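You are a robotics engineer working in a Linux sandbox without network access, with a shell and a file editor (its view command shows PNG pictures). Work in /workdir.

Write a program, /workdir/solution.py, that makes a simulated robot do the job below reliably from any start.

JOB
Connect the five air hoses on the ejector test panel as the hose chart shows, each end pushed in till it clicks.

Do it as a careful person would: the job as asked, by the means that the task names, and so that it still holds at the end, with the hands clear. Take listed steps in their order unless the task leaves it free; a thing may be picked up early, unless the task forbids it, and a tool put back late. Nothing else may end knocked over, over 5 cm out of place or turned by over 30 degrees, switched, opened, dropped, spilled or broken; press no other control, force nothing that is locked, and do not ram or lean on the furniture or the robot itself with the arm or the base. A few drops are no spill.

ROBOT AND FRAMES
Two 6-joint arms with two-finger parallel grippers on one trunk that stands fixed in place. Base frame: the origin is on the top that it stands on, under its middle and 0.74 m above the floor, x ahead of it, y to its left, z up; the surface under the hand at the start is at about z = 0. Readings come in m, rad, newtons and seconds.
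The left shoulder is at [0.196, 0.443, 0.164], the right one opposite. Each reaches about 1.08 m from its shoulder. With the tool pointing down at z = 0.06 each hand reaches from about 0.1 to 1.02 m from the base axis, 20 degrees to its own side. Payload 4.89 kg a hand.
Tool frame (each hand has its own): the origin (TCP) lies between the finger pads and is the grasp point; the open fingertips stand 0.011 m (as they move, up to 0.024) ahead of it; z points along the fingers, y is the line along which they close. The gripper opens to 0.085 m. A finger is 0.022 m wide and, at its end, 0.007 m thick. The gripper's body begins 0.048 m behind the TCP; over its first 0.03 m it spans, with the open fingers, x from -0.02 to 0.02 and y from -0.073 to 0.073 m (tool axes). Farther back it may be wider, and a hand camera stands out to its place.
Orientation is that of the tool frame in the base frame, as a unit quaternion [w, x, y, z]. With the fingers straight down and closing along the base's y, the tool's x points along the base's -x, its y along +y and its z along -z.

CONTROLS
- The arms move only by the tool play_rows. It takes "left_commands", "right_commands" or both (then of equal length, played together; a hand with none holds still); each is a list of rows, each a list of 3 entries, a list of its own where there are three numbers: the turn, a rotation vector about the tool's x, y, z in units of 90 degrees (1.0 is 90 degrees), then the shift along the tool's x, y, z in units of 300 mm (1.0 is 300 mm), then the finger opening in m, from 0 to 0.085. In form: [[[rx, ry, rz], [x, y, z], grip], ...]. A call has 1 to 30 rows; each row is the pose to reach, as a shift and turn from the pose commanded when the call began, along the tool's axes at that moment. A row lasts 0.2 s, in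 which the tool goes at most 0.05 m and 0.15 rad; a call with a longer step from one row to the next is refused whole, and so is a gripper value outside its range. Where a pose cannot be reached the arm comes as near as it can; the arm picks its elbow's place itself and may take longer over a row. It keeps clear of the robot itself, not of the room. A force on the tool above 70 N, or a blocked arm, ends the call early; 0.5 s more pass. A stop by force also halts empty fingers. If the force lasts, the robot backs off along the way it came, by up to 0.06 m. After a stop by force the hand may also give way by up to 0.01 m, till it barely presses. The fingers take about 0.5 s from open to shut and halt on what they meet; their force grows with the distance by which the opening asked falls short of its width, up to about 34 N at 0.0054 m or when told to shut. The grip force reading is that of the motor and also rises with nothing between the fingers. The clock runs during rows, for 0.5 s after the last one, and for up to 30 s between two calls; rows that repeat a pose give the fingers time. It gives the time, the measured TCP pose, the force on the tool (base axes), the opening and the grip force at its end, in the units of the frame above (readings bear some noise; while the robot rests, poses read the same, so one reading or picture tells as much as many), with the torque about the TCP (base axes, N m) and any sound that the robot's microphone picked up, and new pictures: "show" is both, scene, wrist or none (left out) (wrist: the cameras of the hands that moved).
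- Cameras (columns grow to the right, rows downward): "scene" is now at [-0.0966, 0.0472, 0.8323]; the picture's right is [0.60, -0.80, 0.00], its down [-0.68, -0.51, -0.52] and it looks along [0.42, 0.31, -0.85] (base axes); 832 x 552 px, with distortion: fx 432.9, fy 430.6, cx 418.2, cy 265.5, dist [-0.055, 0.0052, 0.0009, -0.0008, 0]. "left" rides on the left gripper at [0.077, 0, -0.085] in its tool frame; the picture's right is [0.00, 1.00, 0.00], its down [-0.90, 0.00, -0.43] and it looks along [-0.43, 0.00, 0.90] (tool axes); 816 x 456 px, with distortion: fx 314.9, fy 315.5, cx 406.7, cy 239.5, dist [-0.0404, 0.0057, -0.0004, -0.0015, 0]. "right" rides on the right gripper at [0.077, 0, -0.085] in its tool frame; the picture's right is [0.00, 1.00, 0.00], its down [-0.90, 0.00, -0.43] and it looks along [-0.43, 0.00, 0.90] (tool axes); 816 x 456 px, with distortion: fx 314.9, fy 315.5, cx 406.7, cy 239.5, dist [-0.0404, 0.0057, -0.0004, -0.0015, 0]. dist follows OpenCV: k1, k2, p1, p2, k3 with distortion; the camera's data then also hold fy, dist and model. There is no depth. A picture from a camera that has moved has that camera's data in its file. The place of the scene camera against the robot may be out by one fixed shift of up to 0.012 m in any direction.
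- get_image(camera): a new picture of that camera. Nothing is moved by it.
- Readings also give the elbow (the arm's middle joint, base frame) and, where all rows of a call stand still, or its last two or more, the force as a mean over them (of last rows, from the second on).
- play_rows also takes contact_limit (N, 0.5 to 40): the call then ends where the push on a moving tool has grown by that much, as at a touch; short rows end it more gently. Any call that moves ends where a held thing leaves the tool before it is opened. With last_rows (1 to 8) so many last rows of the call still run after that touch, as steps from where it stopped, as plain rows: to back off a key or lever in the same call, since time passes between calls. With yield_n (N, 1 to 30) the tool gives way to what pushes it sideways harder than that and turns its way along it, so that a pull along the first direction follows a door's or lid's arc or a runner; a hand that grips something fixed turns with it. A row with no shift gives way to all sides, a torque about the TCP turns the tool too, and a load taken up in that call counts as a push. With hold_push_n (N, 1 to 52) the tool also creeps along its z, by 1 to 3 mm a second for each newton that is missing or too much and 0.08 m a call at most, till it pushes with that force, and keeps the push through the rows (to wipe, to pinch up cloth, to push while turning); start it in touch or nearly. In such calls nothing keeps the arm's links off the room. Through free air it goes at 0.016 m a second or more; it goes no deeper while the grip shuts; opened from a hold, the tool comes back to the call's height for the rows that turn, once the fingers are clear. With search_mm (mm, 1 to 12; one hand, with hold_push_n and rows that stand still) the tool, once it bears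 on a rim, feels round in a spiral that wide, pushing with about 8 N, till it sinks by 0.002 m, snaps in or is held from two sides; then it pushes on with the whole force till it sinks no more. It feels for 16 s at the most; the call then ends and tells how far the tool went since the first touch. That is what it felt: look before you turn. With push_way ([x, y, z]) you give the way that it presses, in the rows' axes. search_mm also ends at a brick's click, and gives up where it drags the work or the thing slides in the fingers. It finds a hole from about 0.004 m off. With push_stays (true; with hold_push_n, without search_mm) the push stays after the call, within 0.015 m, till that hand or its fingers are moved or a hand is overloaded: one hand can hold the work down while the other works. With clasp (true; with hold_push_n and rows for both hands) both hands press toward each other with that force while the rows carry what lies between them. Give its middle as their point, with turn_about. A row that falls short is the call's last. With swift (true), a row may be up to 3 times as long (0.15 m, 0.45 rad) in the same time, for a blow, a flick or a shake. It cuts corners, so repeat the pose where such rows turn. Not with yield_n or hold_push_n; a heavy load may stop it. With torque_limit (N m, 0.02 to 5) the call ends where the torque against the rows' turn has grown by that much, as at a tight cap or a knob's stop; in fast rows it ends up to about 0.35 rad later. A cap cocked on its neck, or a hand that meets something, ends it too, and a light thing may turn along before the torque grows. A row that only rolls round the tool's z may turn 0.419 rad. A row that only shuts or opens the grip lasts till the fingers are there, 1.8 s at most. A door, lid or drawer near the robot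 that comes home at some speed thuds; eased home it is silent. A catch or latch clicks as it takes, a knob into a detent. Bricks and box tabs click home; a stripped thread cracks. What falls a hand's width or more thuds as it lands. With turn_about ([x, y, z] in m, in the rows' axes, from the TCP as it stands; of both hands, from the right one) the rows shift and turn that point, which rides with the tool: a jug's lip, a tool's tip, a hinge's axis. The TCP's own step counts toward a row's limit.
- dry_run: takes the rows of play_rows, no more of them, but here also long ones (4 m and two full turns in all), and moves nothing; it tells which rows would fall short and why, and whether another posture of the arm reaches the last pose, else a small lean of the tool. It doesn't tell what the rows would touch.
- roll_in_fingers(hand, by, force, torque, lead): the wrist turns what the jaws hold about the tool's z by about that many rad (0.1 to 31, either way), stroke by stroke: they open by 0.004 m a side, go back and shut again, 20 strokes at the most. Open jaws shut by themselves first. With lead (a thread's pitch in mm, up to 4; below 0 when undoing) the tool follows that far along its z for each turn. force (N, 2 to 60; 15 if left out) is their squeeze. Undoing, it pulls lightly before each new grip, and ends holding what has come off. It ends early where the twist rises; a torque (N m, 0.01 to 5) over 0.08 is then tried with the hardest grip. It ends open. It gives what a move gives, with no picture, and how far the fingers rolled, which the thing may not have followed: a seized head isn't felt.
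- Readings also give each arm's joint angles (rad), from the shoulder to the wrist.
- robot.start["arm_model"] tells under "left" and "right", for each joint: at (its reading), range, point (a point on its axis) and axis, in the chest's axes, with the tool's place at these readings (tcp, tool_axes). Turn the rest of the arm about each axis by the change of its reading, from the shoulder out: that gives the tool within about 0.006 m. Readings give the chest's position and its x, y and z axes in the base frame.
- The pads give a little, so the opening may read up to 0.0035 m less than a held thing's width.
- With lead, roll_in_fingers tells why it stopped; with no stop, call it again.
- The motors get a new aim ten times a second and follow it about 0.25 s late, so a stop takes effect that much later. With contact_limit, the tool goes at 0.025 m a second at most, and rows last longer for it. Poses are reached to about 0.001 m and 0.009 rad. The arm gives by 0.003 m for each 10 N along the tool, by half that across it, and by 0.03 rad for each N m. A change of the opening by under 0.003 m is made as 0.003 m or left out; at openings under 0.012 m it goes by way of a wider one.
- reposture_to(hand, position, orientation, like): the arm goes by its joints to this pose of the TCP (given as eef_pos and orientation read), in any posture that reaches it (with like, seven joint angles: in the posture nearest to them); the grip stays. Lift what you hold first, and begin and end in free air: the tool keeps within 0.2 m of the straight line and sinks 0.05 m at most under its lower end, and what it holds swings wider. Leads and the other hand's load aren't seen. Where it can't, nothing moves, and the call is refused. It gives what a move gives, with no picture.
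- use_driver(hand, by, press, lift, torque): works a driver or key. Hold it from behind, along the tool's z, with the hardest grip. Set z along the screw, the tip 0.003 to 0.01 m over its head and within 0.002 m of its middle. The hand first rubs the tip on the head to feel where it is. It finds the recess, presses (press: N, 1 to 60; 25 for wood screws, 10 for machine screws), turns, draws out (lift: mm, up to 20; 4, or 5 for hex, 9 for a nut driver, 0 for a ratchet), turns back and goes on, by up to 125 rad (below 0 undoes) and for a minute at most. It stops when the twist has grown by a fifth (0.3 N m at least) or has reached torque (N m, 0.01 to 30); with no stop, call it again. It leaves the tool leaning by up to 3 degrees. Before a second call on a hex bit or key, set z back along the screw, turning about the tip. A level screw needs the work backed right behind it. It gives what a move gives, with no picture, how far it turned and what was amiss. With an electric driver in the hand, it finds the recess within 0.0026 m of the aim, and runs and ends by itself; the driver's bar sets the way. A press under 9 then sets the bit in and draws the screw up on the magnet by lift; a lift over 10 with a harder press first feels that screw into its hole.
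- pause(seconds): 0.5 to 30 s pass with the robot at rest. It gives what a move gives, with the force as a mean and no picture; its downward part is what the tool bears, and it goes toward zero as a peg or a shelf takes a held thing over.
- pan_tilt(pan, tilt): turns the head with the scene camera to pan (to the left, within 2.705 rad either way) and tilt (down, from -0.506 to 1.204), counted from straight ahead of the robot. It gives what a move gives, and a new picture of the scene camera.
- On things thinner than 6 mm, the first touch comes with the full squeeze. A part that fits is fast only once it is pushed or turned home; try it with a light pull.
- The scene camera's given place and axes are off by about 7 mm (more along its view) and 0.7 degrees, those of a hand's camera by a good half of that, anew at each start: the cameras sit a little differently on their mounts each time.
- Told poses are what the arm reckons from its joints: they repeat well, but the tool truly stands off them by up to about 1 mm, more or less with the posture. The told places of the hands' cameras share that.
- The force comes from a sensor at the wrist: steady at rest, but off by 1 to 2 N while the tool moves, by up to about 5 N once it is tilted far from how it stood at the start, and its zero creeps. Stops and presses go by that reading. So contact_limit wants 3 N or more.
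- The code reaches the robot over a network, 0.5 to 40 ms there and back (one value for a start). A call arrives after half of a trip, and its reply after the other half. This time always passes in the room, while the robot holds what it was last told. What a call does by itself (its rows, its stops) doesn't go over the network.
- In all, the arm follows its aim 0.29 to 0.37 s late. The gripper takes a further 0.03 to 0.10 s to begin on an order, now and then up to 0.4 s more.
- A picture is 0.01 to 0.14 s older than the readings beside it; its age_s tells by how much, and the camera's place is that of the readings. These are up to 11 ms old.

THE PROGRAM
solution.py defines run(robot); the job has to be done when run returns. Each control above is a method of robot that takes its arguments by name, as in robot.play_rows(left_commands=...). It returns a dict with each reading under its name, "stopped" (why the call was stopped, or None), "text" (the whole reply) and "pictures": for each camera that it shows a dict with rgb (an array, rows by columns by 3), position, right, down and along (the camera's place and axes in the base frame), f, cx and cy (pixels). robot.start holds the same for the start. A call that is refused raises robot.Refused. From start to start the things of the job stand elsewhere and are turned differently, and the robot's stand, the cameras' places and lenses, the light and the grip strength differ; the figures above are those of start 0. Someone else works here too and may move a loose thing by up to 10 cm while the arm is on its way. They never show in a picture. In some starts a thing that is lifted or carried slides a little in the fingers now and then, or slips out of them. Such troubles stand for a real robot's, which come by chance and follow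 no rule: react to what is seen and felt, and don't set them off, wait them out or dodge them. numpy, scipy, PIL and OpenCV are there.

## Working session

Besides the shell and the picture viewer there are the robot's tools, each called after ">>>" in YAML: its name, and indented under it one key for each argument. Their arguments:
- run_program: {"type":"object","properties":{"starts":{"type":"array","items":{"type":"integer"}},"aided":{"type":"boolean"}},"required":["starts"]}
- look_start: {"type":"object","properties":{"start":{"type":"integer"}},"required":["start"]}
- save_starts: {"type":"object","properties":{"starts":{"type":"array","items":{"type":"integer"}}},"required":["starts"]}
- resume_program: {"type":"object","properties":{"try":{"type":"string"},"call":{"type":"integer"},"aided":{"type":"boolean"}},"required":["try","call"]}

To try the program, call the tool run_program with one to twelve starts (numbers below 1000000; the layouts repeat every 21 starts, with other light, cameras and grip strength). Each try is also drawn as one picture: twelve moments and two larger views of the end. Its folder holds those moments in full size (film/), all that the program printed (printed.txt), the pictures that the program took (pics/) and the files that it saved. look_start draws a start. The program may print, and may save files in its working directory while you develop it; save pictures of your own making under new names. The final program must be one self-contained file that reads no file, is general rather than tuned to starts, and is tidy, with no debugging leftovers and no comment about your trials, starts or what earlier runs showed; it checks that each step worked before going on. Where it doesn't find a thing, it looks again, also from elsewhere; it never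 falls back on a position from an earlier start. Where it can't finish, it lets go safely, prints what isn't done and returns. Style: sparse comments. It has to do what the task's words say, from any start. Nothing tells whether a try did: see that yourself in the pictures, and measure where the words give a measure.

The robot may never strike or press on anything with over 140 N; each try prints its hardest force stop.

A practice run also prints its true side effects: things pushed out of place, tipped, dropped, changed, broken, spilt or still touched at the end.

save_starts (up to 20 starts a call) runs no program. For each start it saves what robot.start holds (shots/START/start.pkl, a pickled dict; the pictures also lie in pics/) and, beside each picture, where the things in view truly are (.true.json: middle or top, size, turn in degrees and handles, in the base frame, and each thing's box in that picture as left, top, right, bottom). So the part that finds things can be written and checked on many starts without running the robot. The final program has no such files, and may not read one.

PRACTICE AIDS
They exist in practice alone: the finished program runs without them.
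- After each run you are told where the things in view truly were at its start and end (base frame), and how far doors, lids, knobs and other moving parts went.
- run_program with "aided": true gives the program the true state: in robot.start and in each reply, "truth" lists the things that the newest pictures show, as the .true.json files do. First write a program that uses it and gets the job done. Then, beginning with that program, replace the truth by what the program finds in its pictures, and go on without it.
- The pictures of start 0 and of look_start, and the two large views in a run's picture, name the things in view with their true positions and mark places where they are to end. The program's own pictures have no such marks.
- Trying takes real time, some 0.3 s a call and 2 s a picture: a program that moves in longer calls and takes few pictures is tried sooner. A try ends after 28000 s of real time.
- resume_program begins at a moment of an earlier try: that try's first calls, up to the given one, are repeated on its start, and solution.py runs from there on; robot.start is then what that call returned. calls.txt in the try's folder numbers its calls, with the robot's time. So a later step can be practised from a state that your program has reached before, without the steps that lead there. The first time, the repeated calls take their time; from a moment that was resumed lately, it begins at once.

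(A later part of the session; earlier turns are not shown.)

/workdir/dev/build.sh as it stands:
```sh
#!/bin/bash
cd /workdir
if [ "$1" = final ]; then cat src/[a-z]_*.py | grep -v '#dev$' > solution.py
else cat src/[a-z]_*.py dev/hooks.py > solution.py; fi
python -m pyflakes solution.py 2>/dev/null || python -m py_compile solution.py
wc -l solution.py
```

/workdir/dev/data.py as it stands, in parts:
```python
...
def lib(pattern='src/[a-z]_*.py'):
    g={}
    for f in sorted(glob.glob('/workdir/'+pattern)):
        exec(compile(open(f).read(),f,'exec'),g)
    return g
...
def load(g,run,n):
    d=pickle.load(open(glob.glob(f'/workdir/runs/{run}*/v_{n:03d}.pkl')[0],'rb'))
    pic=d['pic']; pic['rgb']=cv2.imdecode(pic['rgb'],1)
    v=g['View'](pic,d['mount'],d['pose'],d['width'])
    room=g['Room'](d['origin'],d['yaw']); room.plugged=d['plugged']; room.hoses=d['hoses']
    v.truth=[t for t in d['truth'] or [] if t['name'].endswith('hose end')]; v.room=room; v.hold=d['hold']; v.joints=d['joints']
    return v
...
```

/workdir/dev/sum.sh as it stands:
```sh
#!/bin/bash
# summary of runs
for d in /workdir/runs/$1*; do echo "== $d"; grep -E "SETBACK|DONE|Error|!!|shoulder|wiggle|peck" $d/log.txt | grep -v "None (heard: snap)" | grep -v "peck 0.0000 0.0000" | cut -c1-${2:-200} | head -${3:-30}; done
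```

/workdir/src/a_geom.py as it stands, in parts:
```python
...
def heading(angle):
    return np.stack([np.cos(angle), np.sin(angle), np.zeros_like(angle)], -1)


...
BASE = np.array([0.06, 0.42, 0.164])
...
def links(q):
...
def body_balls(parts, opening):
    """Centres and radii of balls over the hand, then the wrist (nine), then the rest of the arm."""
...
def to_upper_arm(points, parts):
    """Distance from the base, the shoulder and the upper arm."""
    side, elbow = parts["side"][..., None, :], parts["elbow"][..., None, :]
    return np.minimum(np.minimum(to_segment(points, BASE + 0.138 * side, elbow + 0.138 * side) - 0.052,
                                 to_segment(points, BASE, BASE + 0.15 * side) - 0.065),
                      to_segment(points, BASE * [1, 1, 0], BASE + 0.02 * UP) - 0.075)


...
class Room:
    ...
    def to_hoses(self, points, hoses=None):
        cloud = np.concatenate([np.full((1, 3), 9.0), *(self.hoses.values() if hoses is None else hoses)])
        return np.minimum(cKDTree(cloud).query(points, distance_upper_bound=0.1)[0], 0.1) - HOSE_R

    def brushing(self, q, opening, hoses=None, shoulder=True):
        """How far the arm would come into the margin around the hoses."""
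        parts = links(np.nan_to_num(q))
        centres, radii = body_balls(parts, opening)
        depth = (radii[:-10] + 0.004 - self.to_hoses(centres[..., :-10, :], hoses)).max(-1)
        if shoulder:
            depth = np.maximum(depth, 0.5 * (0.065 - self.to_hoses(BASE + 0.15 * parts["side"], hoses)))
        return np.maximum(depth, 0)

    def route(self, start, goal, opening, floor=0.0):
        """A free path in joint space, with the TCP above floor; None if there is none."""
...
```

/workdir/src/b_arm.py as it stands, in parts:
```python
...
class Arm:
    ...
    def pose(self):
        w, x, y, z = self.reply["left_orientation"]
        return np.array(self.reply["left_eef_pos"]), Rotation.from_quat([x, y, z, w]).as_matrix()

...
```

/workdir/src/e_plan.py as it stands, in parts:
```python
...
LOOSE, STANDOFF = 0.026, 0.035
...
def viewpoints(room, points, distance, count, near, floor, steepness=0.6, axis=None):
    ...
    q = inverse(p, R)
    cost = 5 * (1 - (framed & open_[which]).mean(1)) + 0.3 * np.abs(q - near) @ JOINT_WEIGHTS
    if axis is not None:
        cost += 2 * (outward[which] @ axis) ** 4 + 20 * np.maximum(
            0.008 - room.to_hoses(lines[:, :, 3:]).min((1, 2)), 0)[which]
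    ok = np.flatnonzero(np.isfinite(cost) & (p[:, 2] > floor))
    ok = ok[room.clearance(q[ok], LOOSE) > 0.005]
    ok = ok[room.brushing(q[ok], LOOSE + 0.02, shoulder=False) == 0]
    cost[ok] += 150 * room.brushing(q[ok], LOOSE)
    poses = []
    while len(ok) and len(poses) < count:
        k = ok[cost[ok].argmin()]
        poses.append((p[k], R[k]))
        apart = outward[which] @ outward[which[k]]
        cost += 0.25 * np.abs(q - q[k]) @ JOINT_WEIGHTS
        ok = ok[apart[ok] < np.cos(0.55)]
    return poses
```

View /workdir/runs/016_start1/film.png

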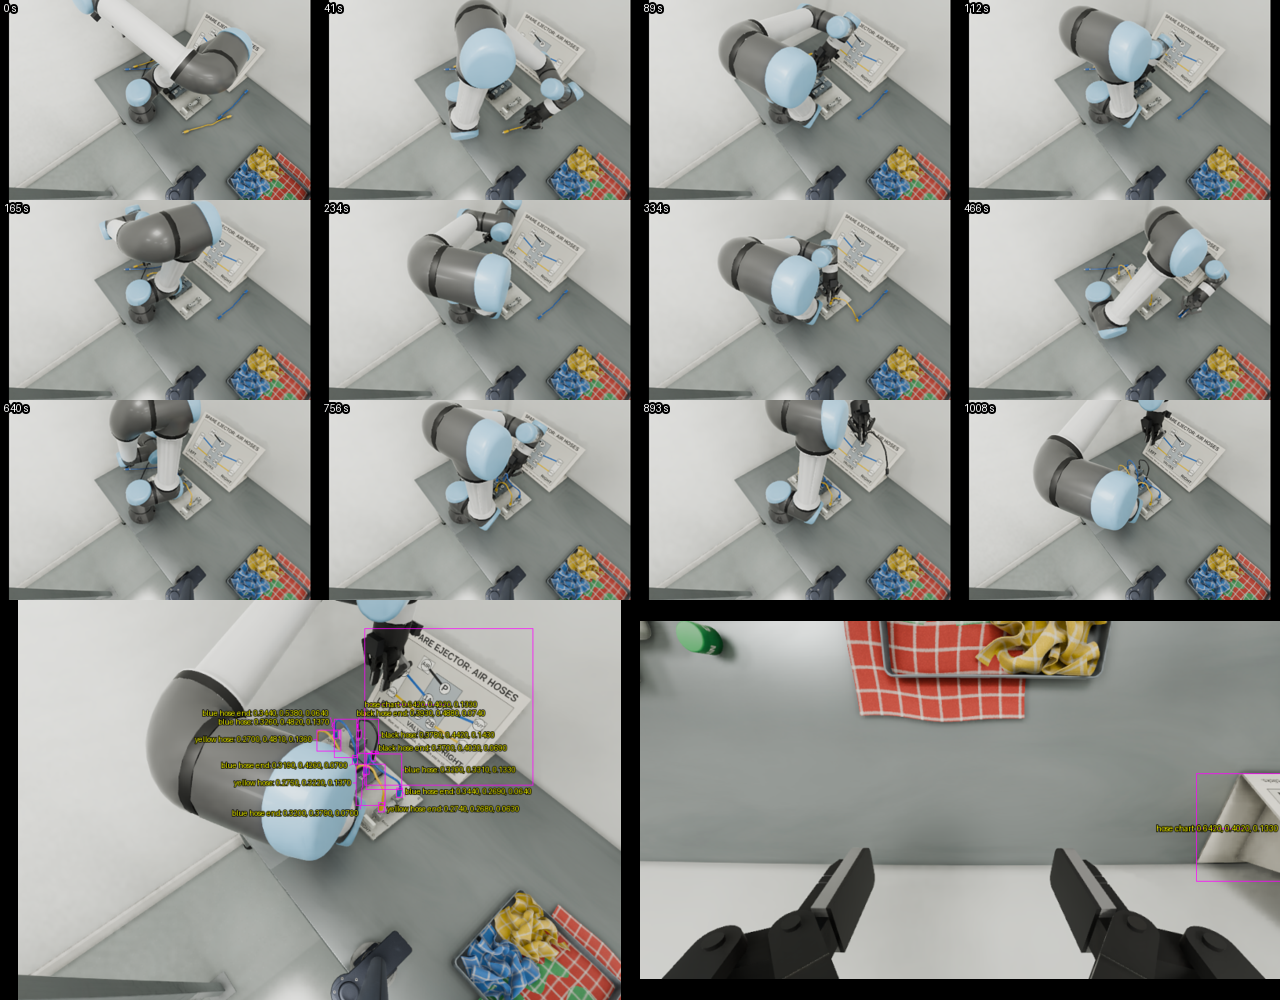

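```bash
cd /workdir/dev && export OMP_NUM_THREADS=1 && cat > t14.py <<'EOF'
from data import *
g=lib('src/[a-e]_*.py'); globals().update(g)
np.set_printoptions(precision=3,suppress=True,linewidth=250)
for run in ('016_start0','016_start1','016_start3'):
    vs=[load(g,run,n) for n in range(19,24)]
    room=vs[1].room; hose=room.hoses['1B']
    for a,b in zip(vs,vs[1:]):
        path=room.route(a.joints,b.joints,0.026,min(b.pose[0][2],0.21))
        q=np.concatenate([np.linspace(x,y,30) for x,y in zip(path,path[1:])])
        parts=links(q); d=to_upper_arm(hose,parts).min(1)
        c,r=body_balls(parts,0.026); dd=(room.to_hoses(c,[hose])-r)
        t=[e['centre'] for e in b.truth if e['name'].startswith('yellow') and 0.012<e['centre'][2]<0.03]
        print(run,len(path),a.joints,b.joints,'upper',d.min().round(3),q[d.argmin(),0].round(2),'balls',dd.min().round(3),dd.min(0).argmin(),t)
EOF
python t14.py; cd ..; grep -B4 -A4 "stopped in row" runs/016_start[23]/log.txt | cut -c1-260
```

```text
016_start0 2 [-1.637 -0.319  2.051  1.241  1.534  2.478] [-1.585 -0.384  2.403  1.656  1.559 -2.609] upper 0.021 -1.64 balls 0.031 49 [[0.174, 0.619, 0.016]]
016_start0 2 [-1.585 -0.384  2.403  1.656  1.559 -2.609] [-2.19  -0.286  2.435  1.468  1.264 -2.171] upper -0.001 -2.02 balls 0.031 49 [[0.189, 0.633, 0.016]]
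016_start0 2 [-2.19  -0.286  2.435  1.468  1.264 -2.171] [-1.782 -0.548  2.515  1.789  1.407 -1.265] upper -0.001 -2.04 balls 0.031 49 [[0.19, 0.633, 0.016]]
016_start0 2 [-1.782 -0.548  2.515  1.789  1.407 -1.265] [-1.009  0.052  2.19   1.564  1.911 -2.342] upper 0.009 -1.78 balls 0.018 0 [[0.19, 0.633, 0.016]]
016_start1 2 [-0.644 -0.337  2.059  1.497  1.785 -0.611] [-1.496 -0.468  2.44   1.616  1.525 -2.524] upper 0.005 -1.5 balls 0.031 49 [[0.227, 0.599, 0.016]]
016_start1 2 [-1.496 -0.468  2.44   1.616  1.525 -2.524] [-1.044 -0.094  2.246  1.543  1.824 -2.964] upper 0.005 -1.5 balls 0.031 49 [[0.229, 0.595, 0.016]]
016_start1 2 [-1.044 -0.094  2.246  1.543  1.824 -2.964] [-0.609 -0.01   2.299  1.592  2.107 -2.822] upper 0.06 -1.04 balls 0.014 2 [[0.229, 0.59, 0.015]]
016_start1 2 [-0.609 -0.01   2.299  1.592  2.107 -2.822] [-1.323 -0.543  2.525  1.906  1.602 -0.803] upper 0.023 -1.32 balls 0.009 0 [[0.232, 0.597, 0.016]]
016_start3 2 [-1.012 -0.412  2.082  1.433  1.644  0.052] [-1.391 -0.347  2.388  1.681  1.492 -2.426] upper 0.022 -1.39 balls 0.031 49 [[0.232, 0.597, 0.016]]
016_start3 2 [-1.391 -0.347  2.388  1.681  1.492 -2.426] [-2.056 -0.377  2.499  1.48   1.185 -2.058] upper 0.001 -1.78 balls 0.031 49 [[0.247, 0.603, 0.016]]
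016_start3 2 [-2.056 -0.377  2.499  1.48   1.185 -2.058] [-1.555 -0.524  2.517  1.848  1.379 -1.033] upper 0.001 -1.78 balls 0.031 49 [[0.249, 0.602, 0.016]]
016_start3 2 [-1.555 -0.524  2.517  1.848  1.379 -1.033] [-0.857 -0.337  2.442  1.848  1.897 -2.878] upper 0.009 -1.56 balls 0.006 2 [[0.245, 0.6, 0.016]]
runs/016_start2/log.txt-[229 419s p58]   found [0.2777 0.1365 0.0062] [-0.9663  0.2575  0.    ] err [0.7 0.5 0.2] yaw 165/-105.0 tilt 90.0/90
runs/016_start2/log.txt-[233 426s p60]   refine [0.2773 0.1364 0.0069] [-0.9649  0.2627 -0.0042] (0.8519, 0.9815) err [0.3 0.4 0.9] yaw 165/-105.0 tilt 89.8/90
runs/016_start2/log.txt-[233 426s p60]   grip 0.5700 [0.2952 0.1315 0.0233] lean 0.6100 depth 0.0057 skew 0.0000 roll [0.0001 0.0003 1.    ] back [0.0001 0.0003 1.    ]
runs/016_start2/log.txt-[235 429s p61]   standoff [0.2775 0.1362 0.007 ] [-0.965   0.2622 -0.0069] (0.8704, 0.9815, 0.9818) err [0.5 0.2 1. ] yaw 165/-105.0 tilt 89.6/90
runs/016_start2/log.txt:[237 432s p61]       !! stopped in row 8 (left hand): the force on the tool changed by as much as was asked; the commanded pose now lies on the row's line, as far along as the tool got (stopped in row 8 (left hand): the force on the too
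runs/016_start2/log.txt-[239 435s p61]   closed 0.0128 32.9000 [-1.56  0.73  1.2 ] [-0.0001  0.      0.    ]
runs/016_start2/log.txt-[239 435s p61]   hold ([-0.0031  0.      0.0258], 0.6102)
runs/016_start2/log.txt-[240 435s p62]    held err [ 0.6  0.  -0.8] yaw 165/-106.0 tilt 90.0/91
runs/016_start2/log.txt-[241 436s p62]    rise 0 25 0.0000
--
runs/016_start3/log.txt-[199 377s p55]   refine [0.3405 0.1    0.0152] [ 0.2119 -0.5452 -0.8111] (0.9231, 1.0000) err [-0.5 -0.   0.2] yaw -69/59.0 tilt 35.8/35
runs/016_start3/log.txt-[199 377s p55]   plan second 2.4141 out -68.6476 0.1808
runs/016_start3/log.txt-[199 377s p55]   grip 0.0202 [0.3257 0.1028 0.0322] lean 0.6100 depth 0.0095 skew 0.0000 roll [-0.8234 -0.5466  0.1523] back [-0.8234 -0.5466  0.1523]
runs/016_start3/log.txt-[201 380s p56]   standoff [0.3406 0.0999 0.0149] [ 0.2139 -0.5453 -0.8105] (0.9038, 1.0000, 0.8182) err [-0.4 -0.1 -0.1] yaw -69/59.0 tilt 35.9/35
runs/016_start3/log.txt:[203 383s p56]       !! stopped in row 8 (left hand): the force on the tool changed by as much as was asked; the commanded pose now lies on the row's line, as far along as the tool got (stopped in row 8 (left hand): the force on the too
runs/016_start3/log.txt-[205 386s p56]   closed 0.0128 35.4000 [0.22 3.11 0.36] [-0.0001  0.0001  0.    ]
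runs/016_start3/log.txt-[205 386s p56]   hold ([-0.0018  0.      0.024 ], 0.6139)
runs/016_start3/log.txt-[206 386s p57]    held err [-0.6  0.2 -0.3] yaw -69/59.0 tilt 36.0/37
runs/016_start3/log.txt-[216 409s p59]    held err [-0.3  0.4 -0.9] yaw 160/-152.0 tilt 0.2/0
```

```bash
cd /workdir && python - <<'EOF'
p='src/a_geom.py'; s=open(p).read()
s=s.replace('''        if shoulder:
            depth = np.maximum(depth, 0.5 * (0.065 - self.to_hoses(BASE + 0.15 * parts["side"], hoses)))
        return np.maximum(depth, 0)
''','''        return np.maximum(depth, self.shouldering(np.nan_to_num(q)[..., 0], hoses) if shoulder else 0)

    def shouldering(self, first_joint, hoses=None):
        return np.maximum(0.038 - 0.5 * self.to_hoses(BASE + 0.15 * heading(-first_joint - np.pi / 2), hoses), 0)
''')
open(p,'w').write(s)
p='src/e_plan.py'; s=open(p).read()
s=s.replace("    cost[ok] += 150 * room.brushing(q[ok], LOOSE)\n","    cost[ok] += 300 * room.shouldering(np.linspace(near[0], q[ok, 0], 8)).max(0)\n")
open(p,'w').write(s)
EOF
dev/build.sh
```

```text
1526 solution.py
```

>>> run_program:
  starts: [4,5,6,7,8,9,15,20]
  aided: true

```text
start 4: the program ran to its end; ended at 979 s after 532 calls; force stops 0; side effects: none; picture: runs/017_start4/film.png
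truly, at the start (base frame, m): black hose middle [0.466, 0.7, 0.004]; black hose end middle [0.339, 0.744, 0.007], turned -108.0 degrees; black hose end middle [0.595, 0.662, 0.007], turned -108.0 degrees; blue hose middle [0.3, 0.664, 0.008]; blue hose end middle [0.18, 0.725, 0.007], turned 61.0 degrees; blue hose end middle [0.421, 0.606, 0.007], turned 66.0 degrees; yellow hose middle [0.312, 0.657, 0.004]; yellow hose end middle [0.178, 0.645, 0.007], turned -83.0 degrees; yellow hose end middle [0.445, 0.67, 0.007], turned -86.0 degrees; blue hose middle [0.302, 0.126, 0.004]; blue hose end middle [0.18, 0.182, 0.006], turned -114.0 degrees; blue hose end middle [0.426, 0.075, 0.006], turned -114.0 degrees; yellow hose middle [0.403, 0.15, 0.004]; yellow hose end middle [0.281, 0.205, 0.007], turned -113.0 degrees; yellow hose end middle [0.528, 0.101, 0.007], turned -113.0 degrees; yellow cloth middle [0.344, -0.187, 0.021], its own corners [[0.382, -0.146, 0.055], [0.292, -0.112, 0.03], [0.294, -0.246, 0.005], [0.382, -0.28, 0.014]], 29% lying open
truly, at the end (base frame, m): black hose middle [0.378, 0.443, 0.144]; black hose end middle [0.393, 0.488, 0.073], turned -178.0 degrees; black hose end middle [0.37, 0.402, 0.07], turned -173.0 degrees; blue hose middle [0.338, 0.32, 0.136]; blue hose end middle [0.321, 0.378, 0.07], turned -117.0 degrees; blue hose end middle [0.344, 0.268, 0.064], turned -27.0 degrees; yellow hose middle [0.274, 0.323, 0.138]; yellow hose end middle [0.274, 0.269, 0.063], turned 156.0 degrees; yellow hose end middle [0.271, 0.378, 0.07], turned 4.0 degrees; blue hose middle [0.33, 0.483, 0.137]; blue hose end middle [0.32, 0.426, 0.07], turned 49.0 degrees; blue hose end middle [0.344, 0.538, 0.064], turned -44.0 degrees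; yellow hose middle [0.271, 0.483, 0.137]; yellow hose end middle [0.27, 0.426, 0.07], turned 80.0 degrees; yellow hose end middle [0.275, 0.538, 0.064], turned -68.0 degrees; hose chart middle [0.642, 0.402, 0.133], turned -90.0 degrees
yellow hose clicked into 1B
yellow hose clicked into LEFT BACK
yellow hose clicked into RIGHT BACK
yellow hose clicked into 2B
blue hose clicked into 1A
blue hose clicked into LEFT OUT
blue hose clicked into RIGHT OUT
blue hose clicked into 2A
black hose clicked into AIR
black hose clicked into P

start 5: the program ran to its end; ended at 1093 s after 623 calls; force stops 0; side effects: hose yellow one b is still touched; picture: runs/017_start5/film.png
truly, at the start (base frame, m): black hose middle [0.44, 0.693, 0.004]; black hose end middle [0.306, 0.684, 0.007], turned -86.0 degrees; black hose end middle [0.573, 0.712, 0.006], turned -82.0 degrees; blue hose middle [0.471, 0.576, 0.004]; blue hose end middle [0.337, 0.565, 0.006], turned -84.0 degrees; blue hose end middle [0.604, 0.594, 0.006], turned -84.0 degrees; yellow hose middle [0.296, 0.663, 0.009]; yellow hose end middle [0.169, 0.62, 0.006], turned -71.0 degrees; yellow hose end middle [0.419, 0.716, 0.007], turned -65.0 degrees; blue hose middle [0.252, 0.149, 0.008]; blue hose end middle [0.128, 0.201, 0.006], turned -112.0 degrees; blue hose end middle [0.378, 0.104, 0.007], turned -108.0 degrees; yellow hose middle [0.289, 0.118, 0.004]; yellow hose end middle [0.16, 0.082, 0.007], turned -74.0 degrees; yellow hose end middle [0.417, 0.158, 0.007], turned -74.0 degrees; yellow cloth middle [0.344, -0.237, 0.021], its own corners [[0.382, -0.196, 0.055], [0.292, -0.162, 0.03], [0.294, -0.296, 0.005], [0.382, -0.33, 0.014]], 29% lying open
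truly, at the end (base frame, m): black hose middle [0.378, 0.393, 0.144]; black hose end middle [0.393, 0.438, 0.074], turned -174.0 degrees; black hose end middle [0.37, 0.352, 0.07], turned -178.0 degrees; blue hose middle [0.335, 0.428, 0.137]; blue hose end middle [0.319, 0.377, 0.069], turned 159.0 degrees; blue hose end middle [0.345, 0.487, 0.063], turned 5.0 degrees; yellow hose middle [0.232, 0.275, 0.115]; yellow hose end middle [0.274, 0.218, 0.064], turned 66.0 degrees; yellow hose end middle [0.196, 0.291, 0.034], turned 92.0 degrees; blue hose middle [0.337, 0.27, 0.135]; blue hose end middle [0.32, 0.329, 0.069], turned -144.0 degrees; blue hose end middle [0.344, 0.217, 0.063], turned 48.0 degrees; yellow hose middle [0.274, 0.432, 0.137]; yellow hose end middle [0.27, 0.376, 0.07], turned 23.0 degrees; yellow hose end middle [0.275, 0.487, 0.063], turned -44.0 degrees; hose chart middle [0.642, 0.353, 0.133], turned -90.0 degrees
yellow hose clicked into 1B
yellow hose clicked into LEFT BACK
yellow hose clicked into RIGHT BACK
yellow hose clicked into 2B
the blue end did not click into 1A
blue hose clicked into RIGHT OUT
blue hose clicked into 2A
blue hose clicked into 1A
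blue hose clicked into LEFT OUT
black hose clicked into AIR
black hose clicked into P

start 6: the program ran to its end; ended at 990 s after 545 calls; force stops 0; side effects: none; picture: runs/017_start6/film.png
truly, at the start (base frame, m): black hose middle [0.319, 0.721, 0.004]; black hose end middle [0.452, 0.708, 0.006], turned -97.0 degrees; blue hose middle [0.412, 0.641, 0.004]; blue hose end middle [0.277, 0.645, 0.006], turned -90.0 degrees; blue hose end middle [0.546, 0.643, 0.006], turned -90.0 degrees; yellow hose middle [0.478, 0.692, 0.008]; yellow hose end middle [0.344, 0.678, 0.007], turned 95.0 degrees; yellow hose end middle [0.612, 0.703, 0.007], turned 96.0 degrees; blue hose middle [0.295, 0.073, 0.004]; blue hose end middle [0.175, 0.134, 0.006], turned -115.0 degrees; blue hose end middle [0.418, 0.018, 0.006], turned -115.0 degrees; yellow hose middle [0.32, 0.167, 0.004]; yellow hose end middle [0.186, 0.179, 0.007], turned -94.0 degrees; yellow hose end middle [0.454, 0.161, 0.007], turned -94.0 degrees; hose chart middle [0.645, 0.396, 0.133], turned -90.0 degrees; yellow cloth middle [0.344, -0.187, 0.021], its own corners [[0.382, -0.146, 0.055], [0.292, -0.112, 0.03], [0.294, -0.246, 0.005], [0.382, -0.28, 0.014]], 29% lying open
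truly, at the end (base frame, m): black hose middle [0.387, 0.444, 0.144]; black hose end middle [0.394, 0.488, 0.074], turned -154.0 degrees; black hose end middle [0.369, 0.403, 0.07], turned -15.0 degrees; blue hose middle [0.332, 0.328, 0.135]; blue hose end middle [0.344, 0.268, 0.063], turned 162.0 degrees; blue hose end middle [0.321, 0.38, 0.069], turned 42.0 degrees; yellow hose middle [0.273, 0.323, 0.137]; yellow hose end middle [0.271, 0.378, 0.07], turned 56.0 degrees; yellow hose end middle [0.274, 0.268, 0.063], turned 123.0 degrees; blue hose middle [0.331, 0.483, 0.137]; blue hose end middle [0.32, 0.426, 0.069], turned 47.0 degrees; blue hose end middle [0.345, 0.537, 0.064], turned -67.0 degrees; yellow hose middle [0.272, 0.481, 0.137]; yellow hose end middle [0.27, 0.426, 0.069], turned 59.0 degrees; yellow hose end middle [0.275, 0.537, 0.064], turned -51.0 degrees; yellow cloth middle [0.344, -0.187, 0.021], its own corners [[0.382, -0.146, 0.055], [0.292, -0.112, 0.03], [0.294, -0.246, 0.005], [0.382, -0.28, 0.014]], 29% lying open
yellow hose clicked into 1B
yellow hose clicked into LEFT BACK
yellow hose clicked into RIGHT BACK
yellow hose clicked into 2B
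blue hose clicked into 1A
blue hose clicked into LEFT OUT
blue hose clicked into RIGHT OUT
blue hose clicked into 2A
black hose clicked into P
black hose clicked into AIR

start 7: the program crashed; ended at 409 s after 215 calls; force stops 0; side effects: hose yellow one b end1 is still touched; picture: runs/017_start7/film.png
truly, at the start (base frame, m): black hose middle [0.501, 0.633, 0.004]; black hose end middle [0.371, 0.667, 0.007], turned -103.0 degrees; black hose end middle [0.632, 0.605, 0.007], turned -103.0 degrees; blue hose middle [0.303, 0.561, 0.009]; blue hose end middle [0.17, 0.547, 0.006], turned 97.0 degrees; blue hose end middle [0.437, 0.577, 0.006], turned 96.0 degrees; yellow hose middle [0.245, 0.583, 0.004]; yellow hose end middle [0.12, 0.631, 0.006], turned -109.0 degrees; yellow hose end middle [0.372, 0.54, 0.006], turned -110.0 degrees; blue hose middle [0.283, 0.038, 0.004]; blue hose end middle [0.157, 0.085, 0.006], turned -108.0 degrees; blue hose end middle [0.409, -0.008, 0.006], turned -112.0 degrees; yellow hose middle [0.411, 0.106, 0.004]; yellow hose end middle [0.279, 0.132, 0.006], turned -98.0 degrees; yellow hose end middle [0.543, 0.083, 0.006], turned -102.0 degrees; yellow cloth middle [0.344, -0.237, 0.021], its own corners [[0.382, -0.196, 0.055], [0.292, -0.162, 0.03], [0.294, -0.296, 0.005], [0.382, -0.33, 0.014]], 29% lying open
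truly, at the end (base frame, m): black hose middle [0.501, 0.633, 0.004]; black hose end middle [0.371, 0.667, 0.007], turned -103.0 degrees; black hose end middle [0.632, 0.605, 0.007], turned -103.0 degrees; blue hose middle [0.292, 0.551, 0.004]; blue hose end middle [0.159, 0.535, 0.007], turned -82.0 degrees; blue hose end middle [0.425, 0.568, 0.007], turned -85.0 degrees; yellow hose middle [0.249, 0.354, 0.059]; yellow hose end middle [0.316, 0.257, 0.021], turned 97.0 degrees; yellow hose end middle [0.133, 0.4, 0.079], turned 102.0 degrees; blue hose middle [0.283, 0.038, 0.004]; blue hose end middle [0.157, 0.085, 0.006], turned -108.0 degrees; blue hose end middle [0.409, -0.008, 0.006], turned -112.0 degrees; yellow hose middle [0.272, 0.432, 0.137]; yellow hose end middle [0.275, 0.487, 0.064], turned -53.0 degrees; yellow cloth middle [0.344, -0.237, 0.021], its own corners [[0.382, -0.196, 0.055], [0.292, -0.162, 0.03], [0.294, -0.296, 0.005], [0.382, -0.33, 0.014]], 29% lying open; hose chart middle [0.647, 0.345, 0.133], turned -90.0 degrees
yellow hose clicked into 1B
yellow hose clicked into LEFT BACK
the yellow end did not click into 2B
Traceback (most recent call last):
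  File "solution.py", line 1476, in run
    job.work()
    ~~~~~~~~^^
  File "solution.py", line 1465, in work
    self.first_end(colour, [pair for other, pair in todo if other == colour])
    ~~~~~~~~~~~~~~^^^^^^^^^^^^^^^^^^^^^^^^^^^^^^^^^^^^^^^^^^^^^^^^^^^^^^^^^^^
  File "solution.py", line 1240, in first_end
    views = self.survey(room.place(region))
  File "solution.py", line 1118, in survey
    return self.tour(viewpoints(self.room, points, distance, count, self.arm.joints, HIGH, 0.7), HIGH)
           ~~~~~~~~~^^^^^^^^^^^^^^^^^^^^^^^^^^^^^^^^^^^^^^^^^^^^^^^^^^^^^^^^^^^^^^^^^^^^^^^^^^^^^^^^^^
  File "solution.py", line 1114, in tour
    return [self.arm.look() for p, R in poses if self.arm.travel(p, R, floor, hold=2)]
                                                 ~~~~~~~~~~~~~~~^^^^^^^^^^^^^^^^^^^^^
  File "solution.py", line 387, in travel
    if self.play([(at[i], turned[i]) for i in picks] + [(p, R)], grip=grip, hold=hold):
       ~~~~~~~~~^^^^^^^^^^^^^^^^^^^^^^^^^^^^^^^^^^^^^^^^^^^^^^^^^^^^^^^^^^^^^^^^^^^^^^
  File "solution.py", line 344, in play
    self.listen(self.robot.play_rows(left_commands=rows, **options))
                ~~~~~~~~~~~~~~~~~~~~^^^^^^^^^^^^^^^^^^^^^^^^^^^^^^^
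Refused: row 1 steps farther than a row can; nothing moved

start 8: the program ran to its end; ended at 927 s after 517 calls; force stops 0; side effects: none; picture: runs/017_start8/film.png
truly, at the start (base frame, m): black hose middle [0.398, 0.744, 0.004]; black hose end middle [0.264, 0.751, 0.007], turned -91.0 degrees; black hose end middle [0.532, 0.744, 0.007], turned -91.0 degrees; blue hose middle [0.447, 0.648, 0.004]; blue hose end middle [0.318, 0.611, 0.006], turned -72.0 degrees; blue hose end middle [0.574, 0.691, 0.006], turned -72.0 degrees; yellow hose middle [0.245, 0.607, 0.004]; yellow hose end middle [0.124, 0.549, 0.007], turned -63.0 degrees; yellow hose end middle [0.364, 0.67, 0.007], turned -63.0 degrees; blue hose middle [0.455, 0.104, 0.004]; blue hose end middle [0.322, 0.092, 0.006], turned -83.0 degrees; blue hose end middle [0.588, 0.123, 0.006], turned -83.0 degrees; yellow hose middle [0.304, 0.184, 0.004]; yellow hose end middle [0.174, 0.22, 0.007], turned -104.0 degrees; yellow hose end middle [0.434, 0.154, 0.007], turned -104.0 degrees; yellow cloth middle [0.344, -0.187, 0.021], its own corners [[0.382, -0.146, 0.055], [0.292, -0.112, 0.03], [0.294, -0.246, 0.005], [0.382, -0.28, 0.014]], 29% lying open
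truly, at the end (base frame, m): black hose middle [0.388, 0.443, 0.143]; black hose end middle [0.394, 0.488, 0.073], turned -161.0 degrees; black hose end middle [0.37, 0.403, 0.069], turned -15.0 degrees; blue hose middle [0.335, 0.321, 0.137]; blue hose end middle [0.344, 0.268, 0.063], turned 165.0 degrees; blue hose end middle [0.321, 0.378, 0.07], turned 38.0 degrees; yellow hose middle [0.274, 0.323, 0.137]; yellow hose end middle [0.274, 0.269, 0.063], turned 158.0 degrees; yellow hose end middle [0.271, 0.379, 0.07], turned -20.0 degrees; blue hose middle [0.332, 0.483, 0.137]; blue hose end middle [0.32, 0.426, 0.07], turned 49.0 degrees; blue hose end middle [0.345, 0.537, 0.064], turned -70.0 degrees; yellow hose middle [0.271, 0.481, 0.137]; yellow hose end middle [0.27, 0.426, 0.07], turned 69.0 degrees; yellow hose end middle [0.275, 0.537, 0.063], turned -52.0 degrees; yellow cloth middle [0.344, -0.187, 0.021], its own corners [[0.382, -0.146, 0.055], [0.292, -0.112, 0.03], [0.294, -0.246, 0.005], [0.382, -0.28, 0.014]], 29% lying open
yellow hose clicked into 1B
yellow hose clicked into LEFT BACK
yellow hose clicked into RIGHT BACK
yellow hose clicked into 2B
blue hose clicked into 1A
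blue hose clicked into LEFT OUT
blue hose clicked into RIGHT OUT
blue hose clicked into 2A
black hose clicked into P
black hose clicked into AIR

start 9: the program ran to its end; ended at 1093 s after 588 calls; force stops 0; side effects: none; picture: runs/017_start9/film.png
truly, at the start (base frame, m): black hose middle [0.444, 0.669, 0.004]; black hose end middle [0.312, 0.648, 0.007], turned -80.0 degrees; black hose end middle [0.576, 0.696, 0.007], turned -80.0 degrees; blue hose middle [0.313, 0.617, 0.004]; blue hose end middle [0.179, 0.607, 0.006], turned -84.0 degrees; blue hose end middle [0.446, 0.634, 0.006], turned -84.0 degrees; yellow hose middle [0.338, 0.68, 0.004]; yellow hose end middle [0.203, 0.678, 0.007], turned -88.0 degrees; yellow hose end middle [0.472, 0.687, 0.007], turned -88.0 degrees; blue hose middle [0.288, 0.139, 0.004]; blue hose end middle [0.168, 0.2, 0.006], turned -115.0 degrees; blue hose end middle [0.41, 0.084, 0.006], turned -116.0 degrees; yellow hose middle [0.376, 0.212, 0.004]; yellow hose end middle [0.242, 0.212, 0.006], turned -89.0 degrees; yellow hose end middle [0.51, 0.222, 0.006], turned -86.0 degrees; yellow cloth middle [0.344, -0.187, 0.021], its own corners [[0.382, -0.146, 0.055], [0.292, -0.112, 0.03], [0.294, -0.246, 0.005], [0.382, -0.28, 0.014]], 29% lying open
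truly, at the end (base frame, m): black hose middle [0.386, 0.444, 0.144]; black hose end middle [0.369, 0.403, 0.069], turned 149.0 degrees; black hose end middle [0.394, 0.487, 0.074], turned -51.0 degrees; blue hose middle [0.325, 0.327, 0.136]; blue hose end middle [0.344, 0.269, 0.064], turned 149.0 degrees; blue hose end middle [0.321, 0.379, 0.07], turned -38.0 degrees; yellow hose middle [0.275, 0.323, 0.137]; yellow hose end middle [0.275, 0.268, 0.063], turned 155.0 degrees; yellow hose end middle [0.271, 0.378, 0.07], turned -12.0 degrees; blue hose middle [0.332, 0.483, 0.136]; blue hose end middle [0.32, 0.426, 0.07], turned 47.0 degrees; blue hose end middle [0.345, 0.537, 0.063], turned -66.0 degrees; yellow hose middle [0.268, 0.482, 0.137]; yellow hose end middle [0.275, 0.537, 0.063], turned 157.0 degrees; yellow hose end middle [0.27, 0.427, 0.069], turned -130.0 degrees; yellow cloth middle [0.344, -0.187, 0.021], its own corners [[0.382, -0.146, 0.055], [0.292, -0.112, 0.03], [0.294, -0.246, 0.005], [0.382, -0.28, 0.014]], 29% lying open
yellow hose clicked into 1B
yellow hose clicked into LEFT BACK
yellow hose clicked into RIGHT BACK
the yellow end has moved
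yellow hose clicked into 2B
blue hose clicked into 1A
blue hose clicked into LEFT OUT
blue hose clicked into RIGHT OUT
the blue end has moved
blue hose clicked into 2A
black hose clicked into P
the fingers met something on their way to the black end
black hose clicked into AIR

start 15: the program ran to its end; ended at 285 s after 152 calls; force stops 0; side effects: none; picture: runs/017_start15/film.png
truly, at the start (base frame, m): black hose middle [0.22, 0.78, 0.004]; black hose end middle [0.352, 0.805, 0.007], turned -79.0 degrees; blue hose middle [0.226, 0.697, 0.004]; blue hose end middle [0.36, 0.691, 0.006], turned -94.0 degrees; yellow hose middle [0.313, 0.77, 0.007]; yellow hose end middle [0.198, 0.839, 0.007], turned -116.0 degrees; yellow hose end middle [0.426, 0.696, 0.007], turned -125.0 degrees; blue hose middle [0.205, 0.162, 0.004]; blue hose end middle [0.079, 0.208, 0.006], turned -109.0 degrees; blue hose end middle [0.334, 0.122, 0.006], turned -109.0 degrees; yellow hose middle [0.268, 0.204, 0.004]; yellow hose end middle [0.134, 0.205, 0.007], turned -89.0 degrees; yellow hose end middle [0.403, 0.208, 0.007], turned -89.0 degrees; hose chart middle [0.592, 0.452, 0.133], turned -90.0 degrees; yellow cloth middle [0.294, -0.137, 0.021], its own corners [[0.333, -0.096, 0.055], [0.243, -0.061, 0.03], [0.244, -0.195, 0.005], [0.332, -0.23, 0.014]], 29% lying open; laundry tray middle [0.226, -0.205, 0.015], turned -90.0 degrees
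truly, at the end (base frame, m): black hose middle [0.22, 0.78, 0.004]; black hose end middle [0.087, 0.769, 0.006], turned -86.0 degrees; blue hose middle [0.227, 0.717, 0.004]; blue hose end middle [0.093, 0.711, 0.007], turned -83.0 degrees; blue hose middle [0.205, 0.162, 0.004]; blue hose end middle [0.079, 0.208, 0.006], turned -109.0 degrees; blue hose end middle [0.334, 0.122, 0.006], turned -109.0 degrees; yellow hose middle [0.261, 0.568, 0.04]; yellow hose end middle [0.244, 0.438, 0.053], turned -15.0 degrees; hose chart middle [0.592, 0.452, 0.133], turned -90.0 degrees; yellow cloth middle [0.294, -0.137, 0.021], its own corners [[0.333, -0.096, 0.055], [0.243, -0.061, 0.03], [0.244, -0.195, 0.005], [0.332, -0.23, 0.014]], 29% lying open; laundry tray middle [0.226, -0.205, 0.015], turned -90.0 degrees
yellow hose clicked into 1B
the yellow end has moved
the hose in 1B could not be followed to its other end
the hose in 1B could not be followed to its other end
the hose in 1B could not be followed to its other end

start 20: the program ran to its end; ended at 481 s after 250 calls; force stops 0; side effects: none; picture: runs/017_start20/film.png
truly, at the start (base frame, m): black hose middle [0.4, 0.782, 0.004]; black hose end middle [0.267, 0.799, 0.007], turned -96.0 degrees; black hose end middle [0.534, 0.771, 0.007], turned -96.0 degrees; blue hose middle [0.26, 0.657, 0.007]; blue hose end middle [0.131, 0.692, 0.006], turned -104.0 degrees; blue hose end middle [0.39, 0.621, 0.012], turned -107.0 degrees; yellow hose middle [0.361, 0.713, 0.004]; yellow hose end middle [0.23, 0.744, 0.006], turned -100.0 degrees; yellow hose end middle [0.491, 0.68, 0.006], turned -107.0 degrees; blue hose middle [0.361, 0.138, 0.004]; blue hose end middle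 [0.229, 0.162, 0.006], turned -99.0 degrees; blue hose end middle [0.494, 0.12, 0.006], turned -99.0 degrees; yellow hose middle [0.306, 0.231, 0.004]; yellow hose end middle [0.173, 0.213, 0.007], turned -81.0 degrees; yellow hose end middle [0.438, 0.254, 0.007], turned -81.0 degrees; yellow cloth middle [0.294, -0.137, 0.021], its own corners [[0.333, -0.096, 0.055], [0.243, -0.061, 0.03], [0.244, -0.195, 0.005], [0.333, -0.23, 0.014]], 29% lying open
truly, at the end (base frame, m): black hose end middle [0.267, 0.799, 0.007], turned -96.0 degrees; black hose end middle [0.534, 0.771, 0.007], turned -96.0 degrees; blue hose middle [0.26, 0.657, 0.007]; blue hose end middle [0.39, 0.621, 0.012], turned -109.0 degrees; yellow hose middle [0.163, 0.561, 0.106]; yellow hose end middle [0.118, 0.512, 0.017], turned -155.0 degrees; blue hose middle [0.361, 0.138, 0.004]; blue hose end middle [0.229, 0.162, 0.006], turned -99.0 degrees; blue hose end middle [0.494, 0.12, 0.006], turned -99.0 degrees; yellow hose middle [0.266, 0.385, 0.123]; yellow hose end middle [0.226, 0.318, 0.064], turned 10.0 degrees; yellow hose end middle [0.296, 0.453, 0.055], turned -96.0 degrees; yellow cloth middle [0.294, -0.137, 0.021], its own corners [[0.333, -0.096, 0.055], [0.243, -0.061, 0.03], [0.244, -0.195, 0.005], [0.333, -0.23, 0.014]], 29% lying open; laundry tray middle [0.226, -0.205, 0.015], turned -90.0 degrees
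yellow hose clicked into RIGHT BACK
yellow hose clicked into 2B
yellow hose clicked into LEFT BACK
the yellow hose caught on something
the free end of the hose in LEFT BACK cannot be brought to 1B
the free end of the hose in LEFT BACK cannot be brought to 1B
the free end of the hose in LEFT BACK cannot be brought to 1B
```

```bash
cd /workdir && dev/sum.sh 017 190 14 | grep -v "shoulder\|wiggle"
```

```text
== /workdir/runs/017_start15
[65 130s p19]       !! None (the left upper arm leant on something, up to 8 N) [0.2444 0.6284 0.1283]
[67 132s p20]       !! None (the left upper arm leant on something, up to 7 N) [0.2836 0.6257 0.1287]
[71 138s p22]       !! None (the left upper arm leant on something, up to 13 N) [0.2365 0.6768 0.05  ]
[72 138s p23] SETBACK the yellow end has moved
[73 141s p23]       !! None (the left upper arm leant on something, up to 14 N, heard: pop) [0.3325 0.6766 0.21  ]
[99 186s p35] SETBACK the hose in 1B could not be followed to its other end
[125 236s p47] SETBACK the hose in 1B could not be followed to its other end
[151 285s p59] SETBACK the hose in 1B could not be followed to its other end
[151 285s p59] DONE 1 setbacks 4
== /workdir/runs/017_start20
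[170 319s p42]       !! None (the left upper arm leant on something, up to 20 N, heard: pop) [0.1622 0.6705 0.2427]
[190 362s p47]       !! stopped in row 7 (left hand): the force on the tool changed by as much as was asked; the commanded pose now lies on the row's line, as far along as the tool got (stop
[190 362s p47] SETBACK the yellow hose caught on something
[219 421s p59] SETBACK the free end of the hose in LEFT BACK cannot be brought to 1B
[235 456s p65] SETBACK the free end of the hose in LEFT BACK cannot be brought to 1B
[249 481s p71] SETBACK the free end of the hose in LEFT BACK cannot be brought to 1B
[249 481s p71] DONE 3 setbacks 4
== /workdir/runs/017_start4
[26 50s p11]       !! stopped in row 8 (left hand): the force on the tool changed by as much as was asked; the commanded pose now lies on the row's line, as far along as the tool got (stoppe
[531 979s p128] DONE 10 setbacks 0
== /workdir/runs/017_start5
[259 472s p66]     peck -0.0018 0.0000
== /workdir/runs/017_start6
[544 990s p132] DONE 10 setbacks 0
== /workdir/runs/017_start7
[164 330s p44]     peck -0.0018 0.0000
[200 379s p44] SETBACK the yellow end did not click into 2B
== /workdir/runs/017_start8
[516 927s p126] DONE 10 setbacks 0
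== /workdir/runs/017_start9
[179 342s p48] SETBACK the yellow end has moved
[399 739s p104] SETBACK the blue end has moved
[531 1000s p136]       !! stopped in row 7 (left hand): the force on the tool changed by as much as was asked; the commanded pose now lies on the row's line, as far along as the tool got (st
[531 1000s p136] SETBACK the fingers met something on their way to the black end
[587 1092s p148] DONE 10 setbacks 3
```

```bash
cd /workdir && awk '/STEP yellow 2B RIGHT BACK False/{c++} c>=2' runs/017_start7/log.txt | cut -c1-210 | head -90
```

```text
[109 189s p28] STEP yellow 2B RIGHT BACK False
[121 218s p34]   found [0.371  0.5385 0.0063] [ 0.937  -0.3492  0.    ] err [-1.  -1.5 -0.7] yaw -20/-110.0 tilt 90.0/90
[121 218s p34]   found [0.1176 0.6298 0.0063] [-0.9482  0.3176  0.    ] err [-1.4 -1.2 -0.7] yaw 161/-109.0 tilt 90.0/90
[125 224s p36]   refine [0.1177 0.6303 0.0057] [-0.9474  0.3199 -0.0007] (0.9444, 0.9245) err [-1.3 -0.7 -1.3] yaw 161/-109.0 tilt 90.0/90
[125 224s p36]   grip 1.5374 [0.1345 0.6271 0.0253] lean 0.7850 depth 0.0057 skew 0.2000 roll [0.0001 0.0003 1.    ] back [0.0001 0.0003 1.    ]
[127 227s p37]   standoff [0.1177 0.6302 0.0058] [-0.9474  0.32    0.0041] (0.9630, 0.9057, 0.9273) err [-1.3 -0.8 -1.2] yaw 161/-109.0 tilt 90.2/90
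[132 235s p37]   closed 0.0127 41.7000 [ 1.3  -0.18  0.09] [0. 0. 0.]
[132 235s p37]   hold ([-0.0019  0.      0.0253], 0.7857)
[133 235s p38]    held err [ 3.5 -2.  -2.7] yaw 173/-98.0 tilt 90.0/88
[134 237s p38]    rise 0 25 0.0000
[137 257s p39]    flop blob [-0.0811 -0.1136 -0.0123] 0.9699
[137 257s p39]    flop blob [ 0.0596 -0.1557  0.0273] 0.9652
[137 257s p39]   flop -1.2053 0.9387 () err [ 0.4 -2.   4. ] yaw 125/-148.0 tilt 0.2/1 now None None best (RIGHT BACK, 14) 2.2884
[141 272s p40]    flop blob [-0.094   0.1292 -0.0559] 0.2611
[141 272s p40]   flop 2.1999 -13.9557 (true flop -14 reach 0.163 dz -0.057) err [-2.   3.   4.8] yaw 0/61.0 tilt 0.2/1 now (RIGHT BACK, 14) 3.3883 best (RIGHT BACK, 21) 2.7769
[147 293s p41]    flop blob [ 0.0862 -0.1137 -0.0022] 0.8330
[147 293s p41]    flop blob [ 0.1046 -0.0897 -0.0746] 0.7457
[147 293s p41]   flop -0.7090 109.3757 (true flop -4 reach 0.163 dz -0.061) err [-2.6 -1.1  3.7] yaw 32/132.0 tilt 0.2/1 now (RIGHT BACK, 21) 1.5355 best (2B, 16) 0.5695
[153 315s p42]    flop blob [-0.1413  0.0746 -0.0647] 0.3889
[153 315s p42]   flop 2.6561 -7.8191 (true flop -8 reach 0.158 dz -0.065, true flop -72 reach 0.048 dz -0.238) err [-2.9  1.2  3.8] yaw 93/81.0 tilt 0.1/1 now (2B, 16) 15.0689 best (RIGHT BACK, 14) 2.6277
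[157 321s p44]    held err [-3.7  1.3  4.8] yaw 76/81.0 tilt 0.2/3 (true flop -72 reach 0.048 dz -0.026, true flop -72 reach 0.159 dz -0.032)
[157 321s p44]    bore [406.8409  77.1354] [406.5039  76.5953]
[157 321s p44]    bore [406.3253 211.9727] [406.0266 211.1939]
[157 321s p44]   seat 2B way -20.0000 mouth-port [-0.1367 -0.1203  0.3165]
[157 321s p44]     peck 0.0000 0.0000
[161 327s p44]      push [-0.1492  0.0447  4.5565] [1.15 0.42 3.87] ()
[162 328s p44]      push [-0.1127 -0.0467  4.5918] [1.01 0.37 7.44] ()
[163 329s p44]      push [ 0.9081 -0.4148  3.6214] [ 0.51 -1.28 12.39] ()
[164 330s p44]     peck -0.0018 0.0000
[168 336s p44]      push [-2.2789  0.9954  2.7673] [-1.18  1.11  4.32] ()
[169 337s p44]      push [-3.3298  0.9232  2.4529] [-2.8   2.2   7.25] ()
[170 338s p44]      push [-4.8803  1.7509  1.2392] [-5.24  3.52  9.06] ()
[171 340s p44]      push [-6.8965  2.4745 -0.2671] [-6.92  2.58  8.88] ()
[172 341s p44]      push [-7.4965  2.7745 -0.8671] [-7.26  2.77  8.98] ()
[173 342s p44]      push [-8.7333  3.1659 -2.3028] [-7.21  2.58  9.09] ()
[174 344s p44]      push [-9.0298  3.2232 -2.6471] [-5.54  3.92  8.8 ] ()
[175 345s p44]      push [-12.0108   5.312   -5.8121] [-9.28  6.68  2.62] ()
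[176 346s p44]      push [-11.9222   5.3303  -5.8498] [-6.91  2.94  6.71] ()
[177 348s p44]      push [-11.9751   5.2452  -5.8915] [-3.98  0.82  9.41] ()
[178 349s p44]      push [-12.5826   5.3381  -6.5889] [-2.93  1.74 11.04] ()
[179 350s p44]      push [-13.1951   5.619   -7.639 ] [-2.23  0.51  9.59] ()
[180 351s p44]      push [-14.3588   6.3216  -9.8852] [-3.97  1.04  8.69] ()
[181 353s p44]      push [-14.3876   6.226   -9.9416] [-3.37  0.88  5.54] ()
[182 354s p44]      push [-14.5038   6.2495 -10.1477] [-3.69  0.95  8.99] ()
[183 355s p44]      push [-14.7876   6.326  -10.3416] [-2.24  2.5  12.15] ()
[184 357s p44]      push [-15.0876   6.326  -10.6416] [-2.62  2.6  16.21] ()
[185 358s p44]      push [-15.2951   6.519  -10.839 ] [-2.35 -0.43 19.56] ()
[186 359s p44]      push [-18.8095   7.9496 -14.0992] [-6.19  1.72 18.38] ()
[191 368s p44]      shoulder [-4.1     0.8    -8.1341] [ 0.15 -0.17 -0.01] 0.0023 ()
[192 369s p44]      shoulder [-4.      1.1    -9.0341] [-0.07 -0.06  0.03] 0.0023 ()
[193 370s p44]      shoulder [ -4.3      0.6    -11.4341] [-0.36  0.03  0.25] 0.0023 ()
[194 372s p44]      shoulder [ -4.1      0.7    -12.3341] [-0.23  0.06  0.11] 0.0023 ()
[195 373s p44]      wiggle [ -1.3      0.5    -12.3341] [-0.13 -0.1   0.32] 0.0023 ()
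[196 374s p44]      wiggle [ -2.3      3.2    -12.5341] [-0.04 -0.43  0.37] 0.0023 ()
[197 375s p44]      wiggle [ -5.       2.7    -12.5341] [ 0.02 -0.14  0.43] 0.0023 ()
[198 377s p44]      wiggle [ -6.6      1.     -12.5341] [-0.47  0.03  0.11] 0.0023 ()
[199 378s p44]      wiggle [ -4.8     -1.3    -12.4341] [-0.25  0.05  0.  ] 0.0023 ()
[200 379s p44]      wiggle [ -2.7     -1.4    -12.7341] [-0.07  0.11  0.04] 0.0023 ()
[200 379s p44] SETBACK the yellow end did not click into 2B
[201 381s p44]    rise 0 25 0.0000
[203 384s p44] STEP yellow 2B RIGHT BACK False
```

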